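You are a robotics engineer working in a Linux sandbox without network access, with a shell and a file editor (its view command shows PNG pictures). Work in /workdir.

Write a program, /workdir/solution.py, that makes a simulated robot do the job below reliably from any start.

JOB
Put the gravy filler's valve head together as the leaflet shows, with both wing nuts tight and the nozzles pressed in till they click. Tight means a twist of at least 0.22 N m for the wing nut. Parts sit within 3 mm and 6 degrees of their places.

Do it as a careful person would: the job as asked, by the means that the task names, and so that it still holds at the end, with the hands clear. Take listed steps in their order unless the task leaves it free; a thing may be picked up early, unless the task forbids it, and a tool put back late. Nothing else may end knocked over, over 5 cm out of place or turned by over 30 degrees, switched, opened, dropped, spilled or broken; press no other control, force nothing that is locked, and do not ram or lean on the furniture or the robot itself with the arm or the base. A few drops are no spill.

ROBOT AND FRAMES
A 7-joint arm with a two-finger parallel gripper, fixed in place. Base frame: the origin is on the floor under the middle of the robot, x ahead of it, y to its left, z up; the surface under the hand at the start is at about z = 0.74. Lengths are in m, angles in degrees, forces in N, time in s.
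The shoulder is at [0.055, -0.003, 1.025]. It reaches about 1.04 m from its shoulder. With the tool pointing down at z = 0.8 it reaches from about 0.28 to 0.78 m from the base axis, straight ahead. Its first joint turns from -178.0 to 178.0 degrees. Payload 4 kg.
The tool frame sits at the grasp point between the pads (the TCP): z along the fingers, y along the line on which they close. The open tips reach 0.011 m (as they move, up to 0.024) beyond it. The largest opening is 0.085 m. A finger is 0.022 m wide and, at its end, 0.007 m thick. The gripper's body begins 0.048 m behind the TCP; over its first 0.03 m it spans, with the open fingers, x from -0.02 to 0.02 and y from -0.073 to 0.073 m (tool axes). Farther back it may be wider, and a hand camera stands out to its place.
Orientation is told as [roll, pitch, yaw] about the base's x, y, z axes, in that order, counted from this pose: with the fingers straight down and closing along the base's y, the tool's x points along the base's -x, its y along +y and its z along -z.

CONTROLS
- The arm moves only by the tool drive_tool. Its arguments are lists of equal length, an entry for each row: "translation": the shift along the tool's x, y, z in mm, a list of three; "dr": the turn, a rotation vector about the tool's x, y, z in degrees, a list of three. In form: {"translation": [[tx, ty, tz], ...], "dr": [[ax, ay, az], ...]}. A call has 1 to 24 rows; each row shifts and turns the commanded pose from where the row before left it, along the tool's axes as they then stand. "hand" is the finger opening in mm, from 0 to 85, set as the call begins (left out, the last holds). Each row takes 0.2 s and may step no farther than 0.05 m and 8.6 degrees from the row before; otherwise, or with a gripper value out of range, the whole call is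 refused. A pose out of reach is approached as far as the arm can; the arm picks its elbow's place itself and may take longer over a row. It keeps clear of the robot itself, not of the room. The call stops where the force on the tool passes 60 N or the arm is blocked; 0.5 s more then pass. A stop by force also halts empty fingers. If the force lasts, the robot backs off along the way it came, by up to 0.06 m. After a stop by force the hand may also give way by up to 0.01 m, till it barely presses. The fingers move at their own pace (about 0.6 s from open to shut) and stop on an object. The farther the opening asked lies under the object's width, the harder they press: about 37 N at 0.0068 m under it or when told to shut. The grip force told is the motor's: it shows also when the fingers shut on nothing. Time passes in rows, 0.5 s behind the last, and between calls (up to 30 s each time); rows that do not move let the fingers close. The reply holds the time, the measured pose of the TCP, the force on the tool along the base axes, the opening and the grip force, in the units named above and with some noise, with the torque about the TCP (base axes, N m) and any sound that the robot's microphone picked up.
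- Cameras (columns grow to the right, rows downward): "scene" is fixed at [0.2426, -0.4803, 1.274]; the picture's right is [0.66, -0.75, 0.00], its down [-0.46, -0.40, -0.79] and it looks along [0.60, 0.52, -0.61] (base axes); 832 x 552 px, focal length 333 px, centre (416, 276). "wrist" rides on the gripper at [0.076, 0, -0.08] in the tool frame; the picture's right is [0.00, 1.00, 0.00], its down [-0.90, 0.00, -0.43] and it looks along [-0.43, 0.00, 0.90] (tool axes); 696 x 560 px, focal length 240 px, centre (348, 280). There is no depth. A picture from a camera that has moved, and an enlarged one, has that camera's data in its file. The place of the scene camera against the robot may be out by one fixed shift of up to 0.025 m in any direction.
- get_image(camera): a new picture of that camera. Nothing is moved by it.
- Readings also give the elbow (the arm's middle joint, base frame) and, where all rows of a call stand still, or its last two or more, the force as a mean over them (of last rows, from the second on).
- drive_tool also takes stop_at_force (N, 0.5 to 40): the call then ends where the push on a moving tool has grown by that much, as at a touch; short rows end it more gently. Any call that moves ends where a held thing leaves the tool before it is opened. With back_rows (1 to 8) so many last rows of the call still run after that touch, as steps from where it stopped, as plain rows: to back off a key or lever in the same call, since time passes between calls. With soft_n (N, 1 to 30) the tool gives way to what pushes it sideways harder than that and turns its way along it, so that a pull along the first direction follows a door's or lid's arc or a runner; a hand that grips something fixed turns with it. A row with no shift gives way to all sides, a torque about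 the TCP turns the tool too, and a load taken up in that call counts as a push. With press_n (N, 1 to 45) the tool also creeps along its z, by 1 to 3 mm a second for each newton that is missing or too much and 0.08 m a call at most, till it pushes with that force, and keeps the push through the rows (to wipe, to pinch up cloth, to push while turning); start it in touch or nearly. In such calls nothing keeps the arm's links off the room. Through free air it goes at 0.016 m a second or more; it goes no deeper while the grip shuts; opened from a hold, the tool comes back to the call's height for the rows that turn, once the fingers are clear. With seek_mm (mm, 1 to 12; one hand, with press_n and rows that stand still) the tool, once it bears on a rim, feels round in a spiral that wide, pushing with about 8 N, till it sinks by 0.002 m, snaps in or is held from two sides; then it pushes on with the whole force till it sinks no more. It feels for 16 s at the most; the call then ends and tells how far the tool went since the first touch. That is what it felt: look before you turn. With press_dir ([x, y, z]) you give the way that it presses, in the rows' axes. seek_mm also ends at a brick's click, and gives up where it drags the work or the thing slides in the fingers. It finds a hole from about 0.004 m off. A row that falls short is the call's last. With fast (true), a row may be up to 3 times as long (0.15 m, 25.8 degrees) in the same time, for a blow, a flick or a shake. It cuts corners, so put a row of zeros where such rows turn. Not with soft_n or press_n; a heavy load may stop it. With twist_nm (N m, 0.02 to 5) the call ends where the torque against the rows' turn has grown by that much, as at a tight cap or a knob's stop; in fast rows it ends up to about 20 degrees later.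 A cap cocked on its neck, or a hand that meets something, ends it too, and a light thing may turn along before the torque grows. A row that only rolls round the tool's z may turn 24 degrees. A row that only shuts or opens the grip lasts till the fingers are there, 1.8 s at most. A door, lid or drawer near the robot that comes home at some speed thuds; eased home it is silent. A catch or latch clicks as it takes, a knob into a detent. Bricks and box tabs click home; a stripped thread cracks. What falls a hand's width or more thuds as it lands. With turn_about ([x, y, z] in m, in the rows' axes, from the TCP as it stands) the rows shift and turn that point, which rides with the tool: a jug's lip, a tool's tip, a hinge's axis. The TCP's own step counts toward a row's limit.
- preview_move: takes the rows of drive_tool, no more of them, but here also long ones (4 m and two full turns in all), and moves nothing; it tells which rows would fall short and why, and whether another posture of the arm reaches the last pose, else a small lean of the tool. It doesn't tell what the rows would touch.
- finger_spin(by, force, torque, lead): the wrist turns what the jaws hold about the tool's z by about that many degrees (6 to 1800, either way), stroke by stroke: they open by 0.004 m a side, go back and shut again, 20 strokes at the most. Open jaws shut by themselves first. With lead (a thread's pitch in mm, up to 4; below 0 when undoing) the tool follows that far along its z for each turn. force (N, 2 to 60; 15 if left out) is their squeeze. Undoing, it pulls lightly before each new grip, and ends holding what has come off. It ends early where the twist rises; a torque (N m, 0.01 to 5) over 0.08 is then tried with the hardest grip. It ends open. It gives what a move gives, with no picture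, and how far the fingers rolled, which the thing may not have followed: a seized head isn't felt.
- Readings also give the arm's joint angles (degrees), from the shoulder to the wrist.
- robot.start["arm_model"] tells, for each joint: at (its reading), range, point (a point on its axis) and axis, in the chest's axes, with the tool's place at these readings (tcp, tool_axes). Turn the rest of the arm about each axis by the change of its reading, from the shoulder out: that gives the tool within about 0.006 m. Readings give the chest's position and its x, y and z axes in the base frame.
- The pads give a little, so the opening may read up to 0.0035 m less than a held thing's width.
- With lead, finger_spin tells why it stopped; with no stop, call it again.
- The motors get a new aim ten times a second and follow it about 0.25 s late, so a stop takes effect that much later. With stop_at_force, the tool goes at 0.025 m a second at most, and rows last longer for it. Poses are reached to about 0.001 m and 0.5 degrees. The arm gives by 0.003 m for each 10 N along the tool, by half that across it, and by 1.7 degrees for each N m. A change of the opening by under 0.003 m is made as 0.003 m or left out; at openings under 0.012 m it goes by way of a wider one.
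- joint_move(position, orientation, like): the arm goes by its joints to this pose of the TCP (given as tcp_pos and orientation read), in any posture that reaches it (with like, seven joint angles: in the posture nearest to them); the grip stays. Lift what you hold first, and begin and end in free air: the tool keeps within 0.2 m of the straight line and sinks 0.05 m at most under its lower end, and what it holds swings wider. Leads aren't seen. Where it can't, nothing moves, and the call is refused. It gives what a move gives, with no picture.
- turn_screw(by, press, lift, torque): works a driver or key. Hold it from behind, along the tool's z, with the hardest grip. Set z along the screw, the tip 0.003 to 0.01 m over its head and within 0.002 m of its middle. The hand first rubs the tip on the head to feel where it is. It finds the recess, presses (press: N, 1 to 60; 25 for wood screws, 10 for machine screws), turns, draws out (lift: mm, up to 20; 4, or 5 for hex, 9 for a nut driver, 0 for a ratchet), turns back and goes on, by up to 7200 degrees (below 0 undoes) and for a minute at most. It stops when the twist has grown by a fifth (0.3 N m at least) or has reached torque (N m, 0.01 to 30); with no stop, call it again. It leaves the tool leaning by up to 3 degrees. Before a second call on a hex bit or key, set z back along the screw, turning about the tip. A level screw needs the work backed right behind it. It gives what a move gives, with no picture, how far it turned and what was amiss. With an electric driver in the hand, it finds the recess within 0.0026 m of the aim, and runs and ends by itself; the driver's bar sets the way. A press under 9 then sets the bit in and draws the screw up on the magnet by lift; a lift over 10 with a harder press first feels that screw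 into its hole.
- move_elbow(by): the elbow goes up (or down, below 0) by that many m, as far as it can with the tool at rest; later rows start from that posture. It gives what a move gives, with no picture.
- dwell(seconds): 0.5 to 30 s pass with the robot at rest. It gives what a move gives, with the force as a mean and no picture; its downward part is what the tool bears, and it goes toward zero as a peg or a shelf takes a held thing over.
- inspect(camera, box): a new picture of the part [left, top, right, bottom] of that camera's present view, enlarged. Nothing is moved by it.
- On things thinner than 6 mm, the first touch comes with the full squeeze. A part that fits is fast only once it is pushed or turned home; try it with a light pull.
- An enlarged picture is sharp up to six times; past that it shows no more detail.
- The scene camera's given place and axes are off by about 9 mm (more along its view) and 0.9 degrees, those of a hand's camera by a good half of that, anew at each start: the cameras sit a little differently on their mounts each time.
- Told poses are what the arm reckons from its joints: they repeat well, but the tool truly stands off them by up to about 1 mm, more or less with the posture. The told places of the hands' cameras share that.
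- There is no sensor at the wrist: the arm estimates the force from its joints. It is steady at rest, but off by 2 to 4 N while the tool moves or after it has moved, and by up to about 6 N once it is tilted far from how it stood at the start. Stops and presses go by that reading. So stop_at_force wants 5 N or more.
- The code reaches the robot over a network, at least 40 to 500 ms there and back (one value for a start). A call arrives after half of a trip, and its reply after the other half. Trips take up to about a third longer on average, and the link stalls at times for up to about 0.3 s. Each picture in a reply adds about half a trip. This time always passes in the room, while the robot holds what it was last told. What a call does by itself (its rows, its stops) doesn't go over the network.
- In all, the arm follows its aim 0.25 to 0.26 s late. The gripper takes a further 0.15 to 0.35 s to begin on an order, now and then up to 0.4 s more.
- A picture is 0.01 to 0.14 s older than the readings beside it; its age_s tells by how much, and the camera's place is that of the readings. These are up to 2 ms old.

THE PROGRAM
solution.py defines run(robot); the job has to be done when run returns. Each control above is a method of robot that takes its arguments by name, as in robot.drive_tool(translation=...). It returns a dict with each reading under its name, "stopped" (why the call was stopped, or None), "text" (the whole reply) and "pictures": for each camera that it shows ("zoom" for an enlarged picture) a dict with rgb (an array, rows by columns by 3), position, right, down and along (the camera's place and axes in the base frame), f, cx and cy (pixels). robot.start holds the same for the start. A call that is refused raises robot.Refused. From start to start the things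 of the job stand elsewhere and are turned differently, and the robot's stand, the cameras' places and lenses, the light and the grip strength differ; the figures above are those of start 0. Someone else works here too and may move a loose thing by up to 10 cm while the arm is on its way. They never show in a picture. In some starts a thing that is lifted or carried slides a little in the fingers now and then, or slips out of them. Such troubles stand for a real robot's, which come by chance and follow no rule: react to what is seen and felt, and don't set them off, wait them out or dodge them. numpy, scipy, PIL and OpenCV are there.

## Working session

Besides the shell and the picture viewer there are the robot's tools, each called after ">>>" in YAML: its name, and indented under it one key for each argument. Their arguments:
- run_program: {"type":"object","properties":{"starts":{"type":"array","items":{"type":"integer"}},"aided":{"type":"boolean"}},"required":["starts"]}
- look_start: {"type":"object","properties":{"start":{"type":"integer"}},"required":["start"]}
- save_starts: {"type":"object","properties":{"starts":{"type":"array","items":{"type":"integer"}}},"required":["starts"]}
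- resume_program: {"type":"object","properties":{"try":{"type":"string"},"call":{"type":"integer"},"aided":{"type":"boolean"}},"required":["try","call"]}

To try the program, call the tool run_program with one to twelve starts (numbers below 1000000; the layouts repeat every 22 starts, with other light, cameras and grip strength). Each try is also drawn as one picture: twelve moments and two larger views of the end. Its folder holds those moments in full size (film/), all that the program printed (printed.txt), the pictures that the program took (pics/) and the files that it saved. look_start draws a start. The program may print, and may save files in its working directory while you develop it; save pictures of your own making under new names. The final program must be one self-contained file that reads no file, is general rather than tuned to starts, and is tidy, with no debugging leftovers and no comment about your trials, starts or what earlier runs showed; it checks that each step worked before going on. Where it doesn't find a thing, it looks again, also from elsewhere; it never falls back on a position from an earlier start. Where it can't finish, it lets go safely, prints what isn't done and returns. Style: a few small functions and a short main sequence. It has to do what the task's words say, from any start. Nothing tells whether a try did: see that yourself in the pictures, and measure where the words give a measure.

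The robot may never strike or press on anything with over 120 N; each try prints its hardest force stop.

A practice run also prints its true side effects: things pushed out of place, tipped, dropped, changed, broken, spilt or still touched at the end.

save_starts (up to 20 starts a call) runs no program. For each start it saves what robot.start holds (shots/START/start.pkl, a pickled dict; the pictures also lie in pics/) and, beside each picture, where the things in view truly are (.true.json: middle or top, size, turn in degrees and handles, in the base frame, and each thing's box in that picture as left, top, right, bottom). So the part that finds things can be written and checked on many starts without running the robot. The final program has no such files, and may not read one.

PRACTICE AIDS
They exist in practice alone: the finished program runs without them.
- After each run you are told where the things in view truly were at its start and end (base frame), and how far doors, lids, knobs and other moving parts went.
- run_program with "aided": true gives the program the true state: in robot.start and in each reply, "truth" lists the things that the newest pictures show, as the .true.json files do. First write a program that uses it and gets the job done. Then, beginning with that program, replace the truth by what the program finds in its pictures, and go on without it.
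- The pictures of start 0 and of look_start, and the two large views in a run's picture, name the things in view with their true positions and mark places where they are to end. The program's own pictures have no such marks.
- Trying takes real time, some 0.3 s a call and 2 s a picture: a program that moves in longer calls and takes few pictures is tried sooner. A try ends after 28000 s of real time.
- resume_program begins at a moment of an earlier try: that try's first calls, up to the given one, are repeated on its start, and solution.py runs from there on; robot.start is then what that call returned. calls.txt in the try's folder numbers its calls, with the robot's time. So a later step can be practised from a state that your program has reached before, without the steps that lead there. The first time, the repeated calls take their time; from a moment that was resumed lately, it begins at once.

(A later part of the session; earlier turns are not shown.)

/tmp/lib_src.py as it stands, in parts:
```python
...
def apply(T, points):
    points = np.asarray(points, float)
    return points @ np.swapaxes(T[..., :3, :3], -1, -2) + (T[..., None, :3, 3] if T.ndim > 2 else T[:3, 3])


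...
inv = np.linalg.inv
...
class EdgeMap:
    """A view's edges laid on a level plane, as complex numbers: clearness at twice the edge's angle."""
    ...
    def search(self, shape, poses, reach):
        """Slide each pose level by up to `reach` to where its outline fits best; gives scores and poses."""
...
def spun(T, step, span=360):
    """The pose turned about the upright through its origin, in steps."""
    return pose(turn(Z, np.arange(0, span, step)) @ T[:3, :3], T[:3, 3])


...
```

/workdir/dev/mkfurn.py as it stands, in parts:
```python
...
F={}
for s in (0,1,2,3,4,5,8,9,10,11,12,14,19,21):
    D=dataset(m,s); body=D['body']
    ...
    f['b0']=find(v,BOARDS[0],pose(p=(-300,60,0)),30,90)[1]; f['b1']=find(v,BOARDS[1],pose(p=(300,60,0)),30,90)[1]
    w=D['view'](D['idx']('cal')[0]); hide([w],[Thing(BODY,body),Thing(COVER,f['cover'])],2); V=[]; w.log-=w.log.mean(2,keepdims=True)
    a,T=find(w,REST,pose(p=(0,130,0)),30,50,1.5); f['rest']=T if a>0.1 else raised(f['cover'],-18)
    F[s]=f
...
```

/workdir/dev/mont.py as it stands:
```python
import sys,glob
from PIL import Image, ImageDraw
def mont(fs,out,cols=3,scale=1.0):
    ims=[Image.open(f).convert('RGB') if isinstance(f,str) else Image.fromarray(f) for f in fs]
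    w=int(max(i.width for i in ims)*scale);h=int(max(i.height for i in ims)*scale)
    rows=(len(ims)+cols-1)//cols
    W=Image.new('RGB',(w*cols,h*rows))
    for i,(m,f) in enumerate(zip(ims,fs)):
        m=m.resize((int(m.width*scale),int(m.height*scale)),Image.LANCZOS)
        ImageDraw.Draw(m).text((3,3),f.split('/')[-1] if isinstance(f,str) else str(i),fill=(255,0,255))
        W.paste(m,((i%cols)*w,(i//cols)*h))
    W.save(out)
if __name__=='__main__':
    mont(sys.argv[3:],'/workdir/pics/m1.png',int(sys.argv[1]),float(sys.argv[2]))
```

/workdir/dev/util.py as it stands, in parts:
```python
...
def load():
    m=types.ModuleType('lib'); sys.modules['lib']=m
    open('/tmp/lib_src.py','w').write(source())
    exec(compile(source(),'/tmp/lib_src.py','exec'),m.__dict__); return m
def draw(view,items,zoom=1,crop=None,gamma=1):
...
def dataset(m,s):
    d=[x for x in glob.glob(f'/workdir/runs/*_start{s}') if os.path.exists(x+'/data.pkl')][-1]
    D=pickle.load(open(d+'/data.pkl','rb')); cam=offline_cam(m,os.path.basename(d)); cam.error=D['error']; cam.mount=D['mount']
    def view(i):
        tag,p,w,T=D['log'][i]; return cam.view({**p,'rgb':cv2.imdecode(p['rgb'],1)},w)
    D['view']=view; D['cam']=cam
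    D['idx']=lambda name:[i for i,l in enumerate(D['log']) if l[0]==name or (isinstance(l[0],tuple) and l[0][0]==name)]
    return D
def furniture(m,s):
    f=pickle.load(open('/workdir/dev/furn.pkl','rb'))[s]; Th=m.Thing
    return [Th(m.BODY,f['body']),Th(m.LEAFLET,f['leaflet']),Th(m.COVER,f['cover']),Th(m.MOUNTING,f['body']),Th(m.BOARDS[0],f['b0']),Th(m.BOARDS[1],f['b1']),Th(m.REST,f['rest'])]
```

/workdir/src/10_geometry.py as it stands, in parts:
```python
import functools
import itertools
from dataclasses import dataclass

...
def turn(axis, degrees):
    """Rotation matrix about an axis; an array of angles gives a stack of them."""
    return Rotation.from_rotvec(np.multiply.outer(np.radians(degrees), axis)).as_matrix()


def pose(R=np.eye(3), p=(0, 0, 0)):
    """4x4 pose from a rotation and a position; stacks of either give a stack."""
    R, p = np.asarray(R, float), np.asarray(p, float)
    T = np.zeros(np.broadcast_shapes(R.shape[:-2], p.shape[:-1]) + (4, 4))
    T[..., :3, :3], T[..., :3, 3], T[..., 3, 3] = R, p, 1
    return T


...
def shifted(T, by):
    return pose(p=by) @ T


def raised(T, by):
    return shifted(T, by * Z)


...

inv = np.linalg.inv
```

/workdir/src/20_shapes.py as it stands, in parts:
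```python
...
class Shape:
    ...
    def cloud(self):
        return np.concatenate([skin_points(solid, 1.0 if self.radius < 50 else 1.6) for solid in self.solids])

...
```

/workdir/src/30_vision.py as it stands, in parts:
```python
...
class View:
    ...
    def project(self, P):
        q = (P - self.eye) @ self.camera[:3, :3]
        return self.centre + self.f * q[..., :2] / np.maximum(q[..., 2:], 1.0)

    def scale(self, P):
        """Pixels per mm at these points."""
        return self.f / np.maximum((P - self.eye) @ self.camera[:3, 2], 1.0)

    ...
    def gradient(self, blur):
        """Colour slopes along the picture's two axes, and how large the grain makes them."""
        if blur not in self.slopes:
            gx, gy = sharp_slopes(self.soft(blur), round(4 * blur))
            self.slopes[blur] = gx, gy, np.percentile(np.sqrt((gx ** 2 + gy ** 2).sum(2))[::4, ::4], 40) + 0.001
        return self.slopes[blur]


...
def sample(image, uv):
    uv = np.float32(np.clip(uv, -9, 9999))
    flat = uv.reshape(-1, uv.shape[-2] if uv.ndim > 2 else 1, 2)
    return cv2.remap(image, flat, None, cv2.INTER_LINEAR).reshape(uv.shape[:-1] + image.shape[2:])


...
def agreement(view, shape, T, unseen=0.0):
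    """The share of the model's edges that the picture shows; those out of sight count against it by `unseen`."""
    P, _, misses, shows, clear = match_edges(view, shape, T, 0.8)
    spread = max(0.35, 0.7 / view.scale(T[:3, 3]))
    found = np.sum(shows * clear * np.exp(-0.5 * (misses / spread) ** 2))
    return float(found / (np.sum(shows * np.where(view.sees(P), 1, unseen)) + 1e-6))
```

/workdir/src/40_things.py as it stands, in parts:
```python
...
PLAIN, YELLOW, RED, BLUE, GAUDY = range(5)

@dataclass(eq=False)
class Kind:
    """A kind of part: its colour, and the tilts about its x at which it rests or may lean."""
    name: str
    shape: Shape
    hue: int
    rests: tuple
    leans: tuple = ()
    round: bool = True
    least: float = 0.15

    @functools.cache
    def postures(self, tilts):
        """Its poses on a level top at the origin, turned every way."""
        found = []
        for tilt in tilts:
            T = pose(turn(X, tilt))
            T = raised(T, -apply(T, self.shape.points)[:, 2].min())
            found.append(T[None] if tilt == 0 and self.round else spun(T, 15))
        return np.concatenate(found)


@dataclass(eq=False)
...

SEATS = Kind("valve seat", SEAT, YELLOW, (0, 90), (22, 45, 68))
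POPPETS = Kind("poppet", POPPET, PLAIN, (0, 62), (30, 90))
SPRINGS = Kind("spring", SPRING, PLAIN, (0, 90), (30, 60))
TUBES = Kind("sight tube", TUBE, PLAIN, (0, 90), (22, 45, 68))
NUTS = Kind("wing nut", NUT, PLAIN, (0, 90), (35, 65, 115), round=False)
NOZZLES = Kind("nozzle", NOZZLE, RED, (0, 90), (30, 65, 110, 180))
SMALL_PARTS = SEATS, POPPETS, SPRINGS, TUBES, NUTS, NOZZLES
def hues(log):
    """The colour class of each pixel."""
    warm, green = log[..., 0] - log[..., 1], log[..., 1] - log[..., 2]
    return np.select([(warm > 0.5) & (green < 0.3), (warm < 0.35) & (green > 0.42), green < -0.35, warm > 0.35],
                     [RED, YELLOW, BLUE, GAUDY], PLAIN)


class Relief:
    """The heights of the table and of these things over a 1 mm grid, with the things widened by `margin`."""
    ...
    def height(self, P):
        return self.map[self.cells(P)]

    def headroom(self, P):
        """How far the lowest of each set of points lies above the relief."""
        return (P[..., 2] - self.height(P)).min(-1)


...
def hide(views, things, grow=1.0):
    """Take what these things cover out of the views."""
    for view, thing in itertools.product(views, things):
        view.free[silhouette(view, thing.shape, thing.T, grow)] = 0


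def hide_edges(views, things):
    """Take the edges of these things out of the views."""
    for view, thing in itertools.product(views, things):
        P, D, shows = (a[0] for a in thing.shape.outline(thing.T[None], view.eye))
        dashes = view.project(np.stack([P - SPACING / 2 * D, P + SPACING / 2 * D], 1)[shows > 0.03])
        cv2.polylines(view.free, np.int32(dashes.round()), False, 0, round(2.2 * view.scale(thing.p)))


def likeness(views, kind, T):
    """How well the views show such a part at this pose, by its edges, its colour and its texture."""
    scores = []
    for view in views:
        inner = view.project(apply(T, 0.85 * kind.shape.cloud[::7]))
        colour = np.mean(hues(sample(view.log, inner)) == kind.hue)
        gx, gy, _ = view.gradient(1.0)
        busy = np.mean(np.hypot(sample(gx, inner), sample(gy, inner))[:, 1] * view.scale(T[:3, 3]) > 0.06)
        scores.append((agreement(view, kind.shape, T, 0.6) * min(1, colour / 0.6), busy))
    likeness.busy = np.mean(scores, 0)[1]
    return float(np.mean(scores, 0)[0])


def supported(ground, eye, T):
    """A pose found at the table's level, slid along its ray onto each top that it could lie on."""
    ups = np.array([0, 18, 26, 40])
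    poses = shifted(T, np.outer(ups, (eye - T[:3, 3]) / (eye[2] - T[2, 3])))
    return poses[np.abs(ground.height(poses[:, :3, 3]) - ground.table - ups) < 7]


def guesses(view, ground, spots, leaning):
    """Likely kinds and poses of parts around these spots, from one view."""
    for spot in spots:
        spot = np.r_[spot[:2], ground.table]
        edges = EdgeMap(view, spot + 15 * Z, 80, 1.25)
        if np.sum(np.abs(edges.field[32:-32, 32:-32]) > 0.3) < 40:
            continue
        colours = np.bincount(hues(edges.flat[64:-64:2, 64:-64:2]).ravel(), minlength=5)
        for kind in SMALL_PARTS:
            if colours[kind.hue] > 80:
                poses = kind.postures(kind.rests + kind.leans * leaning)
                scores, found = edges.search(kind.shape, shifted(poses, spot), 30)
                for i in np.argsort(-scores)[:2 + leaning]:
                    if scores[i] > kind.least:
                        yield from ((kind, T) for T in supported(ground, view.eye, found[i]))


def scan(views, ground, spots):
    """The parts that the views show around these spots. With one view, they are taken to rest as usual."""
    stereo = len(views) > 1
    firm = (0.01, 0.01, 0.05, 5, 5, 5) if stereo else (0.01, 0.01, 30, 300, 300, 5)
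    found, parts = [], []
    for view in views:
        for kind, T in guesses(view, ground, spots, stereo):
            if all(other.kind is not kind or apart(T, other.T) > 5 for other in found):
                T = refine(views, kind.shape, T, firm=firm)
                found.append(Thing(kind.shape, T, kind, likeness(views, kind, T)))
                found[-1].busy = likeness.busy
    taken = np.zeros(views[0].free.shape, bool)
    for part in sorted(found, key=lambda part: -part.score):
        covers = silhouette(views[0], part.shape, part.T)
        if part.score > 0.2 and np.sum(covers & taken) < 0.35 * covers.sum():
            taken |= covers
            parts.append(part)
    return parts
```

```bash
cd /workdir; rm -rf runs/013_* runs/014_* ; sed -i "s#if os.path.exists(x+'/data.pkl')\]\[-1\]#if os.path.exists(x+'/data.pkl')][0]#" dev/util.py; sed -i 's/for s in (0,1,2,3,4,5,8,9,10,11,12,14,19,21)/for s in range(22)/' dev/mkfurn.py; python3 - <<'E'
s=open('/workdir/dev/mkfurn.py').read()
s=s.replace("w=D['view'](D['idx']('cal')[0])","w=[D['view'](i) for i in D['idx']('close') if D['log'][i][0][1]=='head cover'][0]").replace("    F[s]=f","    F[s]=f; print(s,round(float(a),2),(inv(f['cover'])@T)[:2,3],end='; ')")
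open('/workdir/dev/mkfurn.py','w').write(s)
E
python3 dev/mkfurn.py
```

```text
0 0.34 [ 12.17 -41.67]; 1 0.24 [-12.05 -27.71]; 2 0.05 [0.98 0.46]; 3 0.24 [-37.22 -16.33]; 4 0.09 [-56.39 -22.31]; 5 0.04 [ 1.12 -0.32]; 6 0.05 [ 0.44 -0.28]; 7 0.11 [-44.4    8.46]; 8 0.07 [ 12.32 -31.65]; 9 0.04 [-67.03 -23.89]; 10 0.06 [24.93 -7.21]; 11 0.05 [10.08 24.81]; 12 0.05 [-41.77 -37.65]; 13 0.25 [-12.83  17.73]; 14 0.55 [ 5.45 65.27]; 15 0.04 [0.81 0.66]; 16 0.03 [ 1.18 -0.39]; 17 0.04 [-0.65  0.62]; 18 0.1 [37.06 45.81]; 19 0.06 [ -7.8  -27.77]; 20 0.05 [0.27 2.53]; 21 0.04 [1.52 0.75]; 
```

```bash
cd /workdir && sed -i 's/if a>0.1 else/if a>0.15 else/' dev/mkfurn.py && python3 dev/mkfurn.py >/dev/null && python3 - <<'E'
s=open('src/40_things.py').read()
a=s.index('def likeness'); b=s.index('def supported')
s=s[:a]+'''def likeness(views, kind, T):
    """How well the views show such a part at this pose, by its edges, its colour and its texture."""
    scores = []
    for view in views:
        inner = view.project(apply(T, 0.85 * kind.shape.cloud[::7]))
        colour = np.mean(hues(sample(view.log, inner)) == kind.hue)
        gx, gy, _ = view.gradient(1.0)
        busy = np.mean(np.hypot(sample(gx, inner), sample(gy, inner))[:, 1] * view.scale(T[:3, 3]) > 0.06)
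        odd = abs(busy - np.clip(busy, *kind.texture))
        scores.append(agreement(view, kind.shape, T, 0.6) * min(1, colour / 0.6) * max(0, 1 - odd / 0.4))
    likeness.busy = busy
    return float(np.mean(scores)) * (1 + kind.shape.clear)


'''+s[b:]
s=s.replace("    least: float = 0.15\n","    texture: tuple = (0, 1)\n").replace("kind.least","0.12")
s=s.replace('(0, 90), (30, 60))','(0, 90), (30, 60), texture=(0.75, 1))').replace('TUBE, PLAIN, (0, 90), (22, 45, 68))','TUBE, PLAIN, (0, 90), (22, 45, 68), texture=(0, 0.2))').replace('(0, 62), (30, 90))','(0, 62, 90), (30,), texture=(0, 0.45))')
s=s.replace('''        if part.score > 0.2 and np.sum(covers & taken) < 0.35 * covers.sum():
''','''        cloud = apply(part.T, part.shape.cloud)
        sunk = np.mean(cloud[:, 2] < ground.height(cloud) - 3)
        if part.score > 0.2 and sunk < 0.25 and np.sum(covers & taken) < 0.35 * covers.sum():
''')
open('src/40_things.py','w').write(s)
E
cat > dev/t_scan.py <<'E'
import sys; sys.path.insert(0,'/workdir/dev')
from util import *
m=load(); globals().update({k:v for k,v in m.__dict__.items() if not k.startswith('__')})
ims=[]
for s in map(int,sys.argv[2:]):
    D=dataset(m,s); F=furniture(m,s); body=F[0].T; ground=Relief(body[2,3],F); t=time.time()
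    found=[]; VV=[]
    for i in D['idx']('survey'):
        v=D['view'](i); hide([v],F[:3]); hide_edges([v],F[3:]); c=D['log'][i][0][1]
        spots=c+np.array([(u,w,0) for u in (-63,0,63) for w in (-54,0,54)])@body[:3,:3].T
        for p in scan([v],ground,spots): p.view=v; found.append(p)
        v.slopes={}; VV.append((c,v))
    out=[]
    for p in sorted(found,key=lambda p:-p.score):
        if all(np.linalg.norm(p.p-o.p)>14 for o in out): out.append(p)
    line=f'{s} {time.time()-t:.0f}s'
    for k in SMALL_PARTS:
        tr=[1000*np.array(x['centre']) for x in D['truth'] if x['name']==k.name]; row=[]; L=[p for p in out if p.kind is k]
        for j,p in enumerate(L[:4]):
            d=min(np.linalg.norm(p.p-c) for c in tr); ok=d<8 or (k is NOZZLES and p.score>0.45)
            row.append(f"{p.score*100:.0f}"+('' if ok else '*'))
            if (not ok and p.score>0.33) or (ok and p.score<0.4): ims.append(draw(p.view,[(p.shape,p.T,(255,0,255) if not ok else (0,255,0),f'{s} {k.name[:4]} {p.score:.2f}')],1.3,(p.p,40,200)))
        for c in tr:
            if not any(np.linalg.norm(p.p-c)<8 for p in L):
                row.append('MISS'); v=min(VV,key=lambda x:np.linalg.norm(x[0]-c))[1]; im=draw(v,[],1.3,(c,40,200)); cv2.putText(im,f'{s} miss',(5,190),0,0.5,(255,0,0)); ims.append(im)
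        line+=' | '+k.name[:3]+' '+' '.join(row)
    print(line,flush=True)
if ims: mont(ims[:54],sys.argv[1],9,1)
E
python3 dev/t_scan.py pics/m1.png 0 1 2 3 4 5 6 7 8 9 10 > /tmp/a.txt & python3 dev/t_scan.py pics/m2.png 11 12 13 14 15 16 17 18 19 20 21 > /tmp/b.txt; wait; cat /tmp/a.txt /tmp/b.txt; python3 -c "
from PIL import Image
a,b=Image.open('pics/m1.png'),Image.open('pics/m2.png'); c=Image.new('RGB',(max(a.width,b.width),a.height+b.height)); c.paste(a,(0,0)); c.paste(b,(0,a.height)); c.save('pics/m1.png')"
```

```text
0 21s | val 61 35* 33 MISS | pop 67 64 58 21* | spr 59 57 54 | sig 90 69 68 35* | win 63 59 31* 28* | noz 73 63 43*
1 16s | val 75 70 67 | pop 62 56 56 24* | spr 69 62 50 | sig 73 72 61 31* | win 55 55 37* 28* | noz 70 67 60
2 15s | val 58 55 37 | pop 61 45 45 24* | spr 75 64 55 | sig 70 68 54 33* | win 73 41 31* 23* | noz 66 60 57
3 18s | val 79 79 78 | pop 69 61 43 23* | spr 68 65 57 | sig 90 79 54 34* | win 68 58 24* 24* | noz 78 75 74
4 15s | val 76 69 53 | pop 64 58 51 21* | spr 65 59 42 | sig 51 45 29* 29* | win 65 42 25* 23* | noz 71 71 69 22*
5 19s | val 66 49 46 | pop 63 58 53 25* | spr 75 58 30 | sig 71 64 57 31* | win 71 56 27* 26* | noz 72 61 58
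6 19s | val 74 70 59 | pop 56 53 33 22* | spr 61 55 50 | sig 76 64 51 27* | win 67 63 26* 26* | noz 73 72 67 26*
7 19s | val 71 71 59 21* | pop 71 65 52 22* | spr 67 66 62 | sig 85 70 59 37* | win 57 36* 34 32* | noz 73 69 67
8 16s | val 64 61 53 | pop 58 57 55 30* | spr 59 53 42 | sig 58 48 48 30* | win 59 29* 26* 22* MISS | noz 75 70 63
9 17s | val 76 73 65 | pop 71 68 57 27* | spr 71 67 54 | sig 75 62 62 29* | win 63 58 24* 23* | noz 84 80 78
10 16s | val 62 53 48 | pop 63 59 53 23* | spr 74 63 52 | sig 55 48 45 28* | win 56 30 29* 27* | noz 71 68 67
11 22s | val 72 72 29 | pop 60 55 25* 23* MISS | spr 80 68 MISS | sig 92 81 79 29* | win 65 55 35* 29* | noz 67 65 59
12 16s | val 75 66 58 | pop 66 60 55 21* | spr 71 65 63 | sig 65 54 52 32* | win 65 60 24* 24* | noz 71 69 60
13 18s | val 78 77 73 | pop 70 61 57 21* | spr 72 71 67 | sig 79 76 74 31* | win 64 51 31* 28* | noz 77 71 68
14 20s | val 77 73 53 | pop 68 59 59 23* | spr 73 64 53 | sig 76 69 68 32* | win 64 58 29* 23* | noz 70 68 63
15 19s | val 76 75 74 | pop 59 56 53 24* | spr 70 55 25* 23* MISS | sig 97 90 74 27* | win 66 65 31* 27* | noz 78 74 59 20*
16 22s | val 68 62 48 | pop 64 58 55 24* | spr 70 64 58 | sig 86 82 62 27* | win 62 55 26* | noz 65 64 63
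17 16s | val 76 70 41 | pop 67 64 58 25* | spr 69 63 52 | sig 87 71 32 30* | win 69 66 27* 23* | noz 72 63 62
18 17s | val 76 76 64 | pop 68 66 59 30* | spr 66 47 47 | sig 89 77 51 33* | win 63 57 30* 26* | noz 73 68 66
19 14s | val 77 76 73 | pop 64 62 58 23* | spr 56 46 42 23* | sig 50 43 42 29* | win 51 44 30* 30* | noz 70 64 60
20 18s | val 68 62 57 | pop 69 60 56 21* | spr 60 47 MISS | sig 73 73 72 36* | win 60 53 31* 26* | noz 74 71 66
21 15s | val 58 46 43 | pop 57 50 42 | spr 60 51 43 | sig 69 48 38* 30* | win 66 47 27* 23* | noz 65 60 25*
```

View /workdir/pics/m1.png

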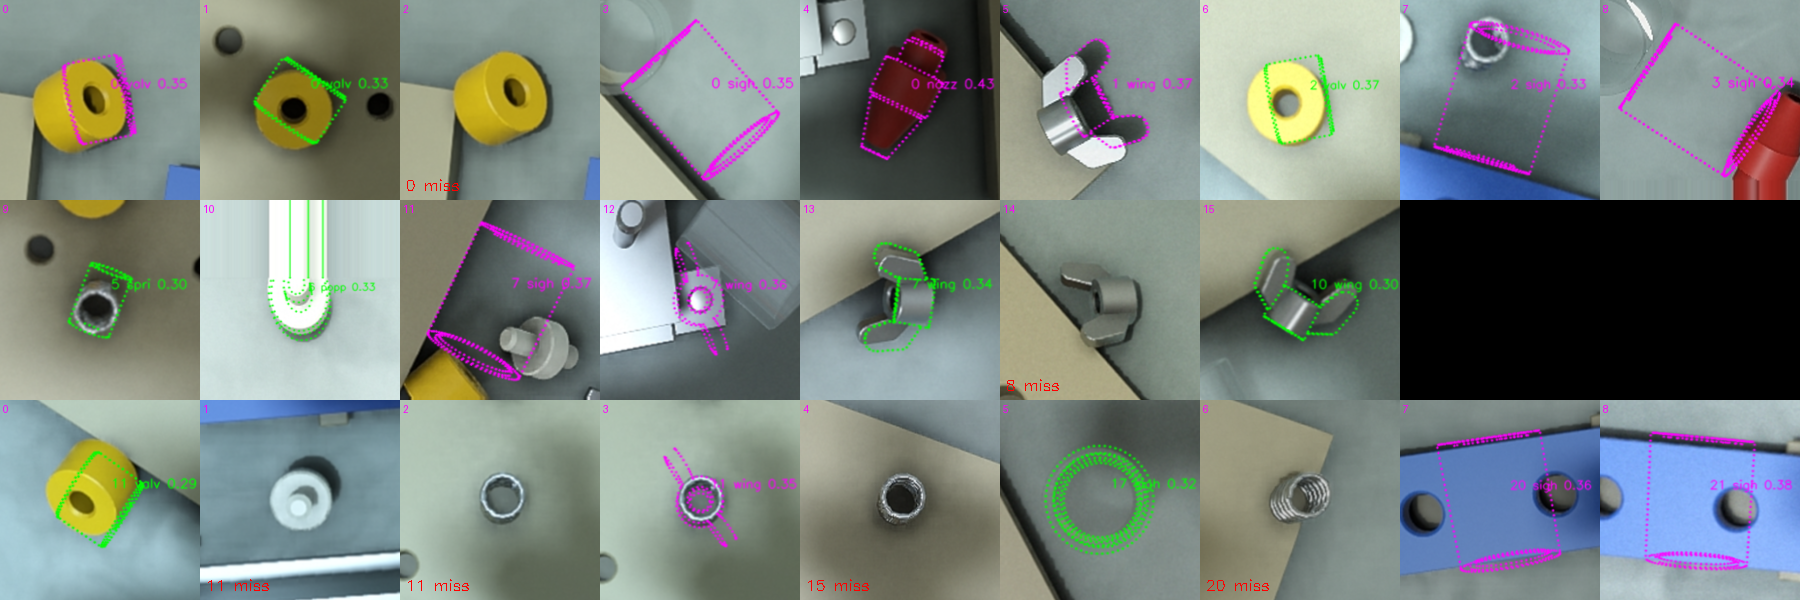

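```bash
cd /workdir && python3 - <<'E'
s=open('src/40_things.py').read()
a=s.index('def supported'); b=s.index('def scan')
s=s[:a]+'''def guesses(view, ground, spot, leaning):
    """Likely kinds and poses of parts within 32 mm of a spot, on any of the tops that are there."""
    edges = EdgeMap(view, np.r_[spot[:2], ground.table + 20], 80, 1.25)
    if np.sum(np.abs(edges.field[32:-32, 32:-32]) > 0.3) < 40:
        return
    colours = np.bincount(hues(edges.flat[64:-64:2, 64:-64:2]).ravel(), minlength=5)
    for level, kind in itertools.product(ground.levels(spot, 38), SMALL_PARTS):
        if colours[kind.hue] > 80:
            found = []
            for tilt in kind.rests + kind.leans * leaning:
                scores, poses = edges.search(kind.shape, shifted(kind.postures(tilt), np.r_[spot[:2], level]), 32)
                found.append((scores.max(), poses[scores.argmax()]))
            for score, T in found:
                if score > max(0.13, 0.7 * max(found, key=first)[0]) and level in ground.levels(T[:3, 3], 8):
                    yield kind, T


'''+s[b:]
s=s.replace('''    for view in views:
        for kind, T in guesses(view, ground, spots, stereo):''','''    for view, spot in itertools.product(views, spots):
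        for kind, T in guesses(view, ground, spot, stereo):''')
a=s.index('    @functools.cache\n    def postures'); b=s.index('@dataclass(eq=False)\nclass Thing')
s=s[:a]+'''    @functools.cache
    def postures(self, tilt):
        """Its poses at this tilt on a level top at the origin, turned every way."""
        T = pose(turn(X, tilt))
        T = raised(T, -apply(T, self.shape.points)[:, 2].min())
        if tilt % 180 == 0:
            return T[None] if self.round else spun(T, 15, 180)
        return spun(T, 15, 180 if tilt == 90 and self.reversible else 360)


'''+s[b:]
s=s.replace("    round: bool = True\n","    round: bool = True\n    reversible: bool = True\n")
s=s.replace('YELLOW, (0, 90), (22, 45, 68))','YELLOW, (0, 45, 90), (22, 68))').replace('(0, 90), (35, 65, 115), round=False)','(0, 68, 90), (35, 115), round=False, reversible=False)').replace('RED, (0, 90), (30, 65, 110, 180))','RED, (0, 90), (30, 65, 110, 180), reversible=False)')
s=s.replace('''    def headroom(self''','''    def levels(self, point, reach):
        """Which of the usual tops (table, boards, body, cover in its place) lie near a point."""
        near = point + reach * np.array(list(itertools.product((-1, 0, 1), (-1, 0, 1), (0,))))
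        tops = self.table + np.array([0, 18, 40, 101])
        return tops[(np.abs(self.height(near)[:, None] - tops) < 9).any(0)]

    def headroom(self''')
s=s.replace("agreement(view, kind.shape, T, 0.6)","agreement(view, kind.shape, T, 0.75)")
open('src/40_things.py','w').write(s)
s=open('src/10_geometry.py').read()
s=s.replace("inv = np.linalg.inv","inv = np.linalg.inv\nfirst = operator.itemgetter(0)").replace("import itertools","import itertools\nimport operator")
open('src/10_geometry.py','w').write(s)
E
cat > dev/scanall.sh <<'E'
cd /workdir; rm -f pics/m1.png pics/m2.png
python3 dev/$1 pics/m1.png 0 1 2 3 4 5 6 7 8 9 10 > /tmp/a.txt & python3 dev/$1 pics/m2.png 11 12 13 14 15 16 17 18 19 20 21 > /tmp/b.txt; wait; cat /tmp/a.txt /tmp/b.txt; python3 -c "
from PIL import Image
import os
L=[Image.open(f) for f in ('pics/m1.png','pics/m2.png') if os.path.exists(f)]
c=Image.new('RGB',(max(a.width for a in L),sum(a.height for a in L))); y=0
for a in L: c.paste(a,(0,y)); y+=a.height
c.save('pics/m1.png')"
E
export OMP_NUM_THREADS=1 OPENBLAS_NUM_THREADS=1; sh dev/scanall.sh t_scan.py
```

```text
0 26s | val 68 60 53 | pop 67 64 58 | spr 57 56 53 29* | sig 99 89 67 34* | win 61 57 28* 25* | noz 72 59 46
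1 23s | val 75 69 67 | pop 62 56 55 23* | spr 62 55 47 21* | sig 73 72 31* 30* | win 55 54 35* 26* | noz 68 67 60 27*
2 21s | val 72 59 55 | pop 61 45 45 24* | spr 75 64 55 25* | sig 71 68 54 28* | win 73 45 27* 22* | noz 66 60 57
3 23s | val 79 78 78 | pop 69 61 42 23* | spr 70 64 64 | sig 91 79 55 32* | win 69 58 28* 27* | noz 78 75 74
4 21s | val 76 69 51 | pop 64 62 51 | spr 65 59 41 | sig 51 45 44 31* | win 64 43 27* 25* | noz 71 71 69 23*
5 24s | val 66 49 46 | pop 62 58 53 24* | spr 75 71 57 | sig 70 68 58 35* | win 71 55 26* 25* | noz 70 60 60
6 22s | val 74 70 56 | pop 31 25* 25* MISS MISS | spr 61 58 30* 21* MISS | sig 80 63 51 28* | win 67 63 25* 24* | noz 73 71 67 25*
7 23s | val 71 70 57 | pop 71 64 52 32* | spr 68 66 61 | sig 84 59 59 34* | win 57 33* 30* 27* MISS | noz 69 67 40* 24*
8 16s | val 64 58 52 | pop 58 57 55 | spr 59 54 52 | sig 66 58 48 31* | win 59 37 25* 23* | noz 75 70 62
9 19s | val 76 72 66 | pop 71 68 57 25* | spr 71 64 54 | sig 75 61 60 26* | win 63 56 24* 24* | noz 84 80 78
10 18s | val 62 52 47 | pop 63 59 53 23* | spr 75 64 58 | sig 55 48 45 27* | win 55 36 28* 24* | noz 71 68 66
11 26s | val 72 71 61 | pop 60 55 45 25* | spr 68 63 34 | sig 92 80 79 36* | win 65 55 24* 22* | noz 67 64 58
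12 23s | val 75 66 58 | pop 66 60 54 21* | spr 72 63 48* 45 | sig 65 54 50 32* | win 63 59 23* 21* | noz 71 69 59
13 26s | val 78 77 72 | pop 70 61 57 24* | spr 72 72 65 | sig 85 73 39 27* | win 64 49 27* 25* | noz 77 71 67
14 27s | val 77 73 52 | pop 69 62 60 22* | spr 73 64 50 | sig 76 68 66 34* | win 64 58 24* 24* | noz 70 67 63
15 25s | val 75 75 74 | pop 60 59 53 21* | spr 71 55 37 25* | sig 97 90 73 26* | win 66 65 30* 28* | noz 78 75 59
16 27s | val 67 63 48 | pop 64 55 37 23* | spr 71 64 59 | sig 85 82 62 34* | win 61 55 25* 25* | noz 65 64 63
17 19s | val 77 70 41 22* | pop 67 61 57 24* | spr 70 63 53 29* | sig 86 71 50 28* | win 69 67 25* 21* | noz 72 63 63
18 19s | val 77 75 64 | pop 68 66 59 26* | spr 67 60 55 | sig 87 76 43 32* | win 63 57 29* 24* | noz 72 68 65
19 16s | val 77 76 73 | pop 64 62 58 26* | spr 62 59 46 | sig 50 42 42 29* | win 47 40 23* 22* | noz 69 63 60
20 21s | val 67 63 57 | pop 69 61 56 26* | spr 67 63 61 20* | sig 73 72 72 32* | win 55 52 28* 27* | noz 74 65 48
21 17s | val 58 46 42 28* | pop 57 50 42 | spr 60 52 41 27* | sig 69 44 35 32* | win 66 45 23* 23* | noz 65 60 43*
```

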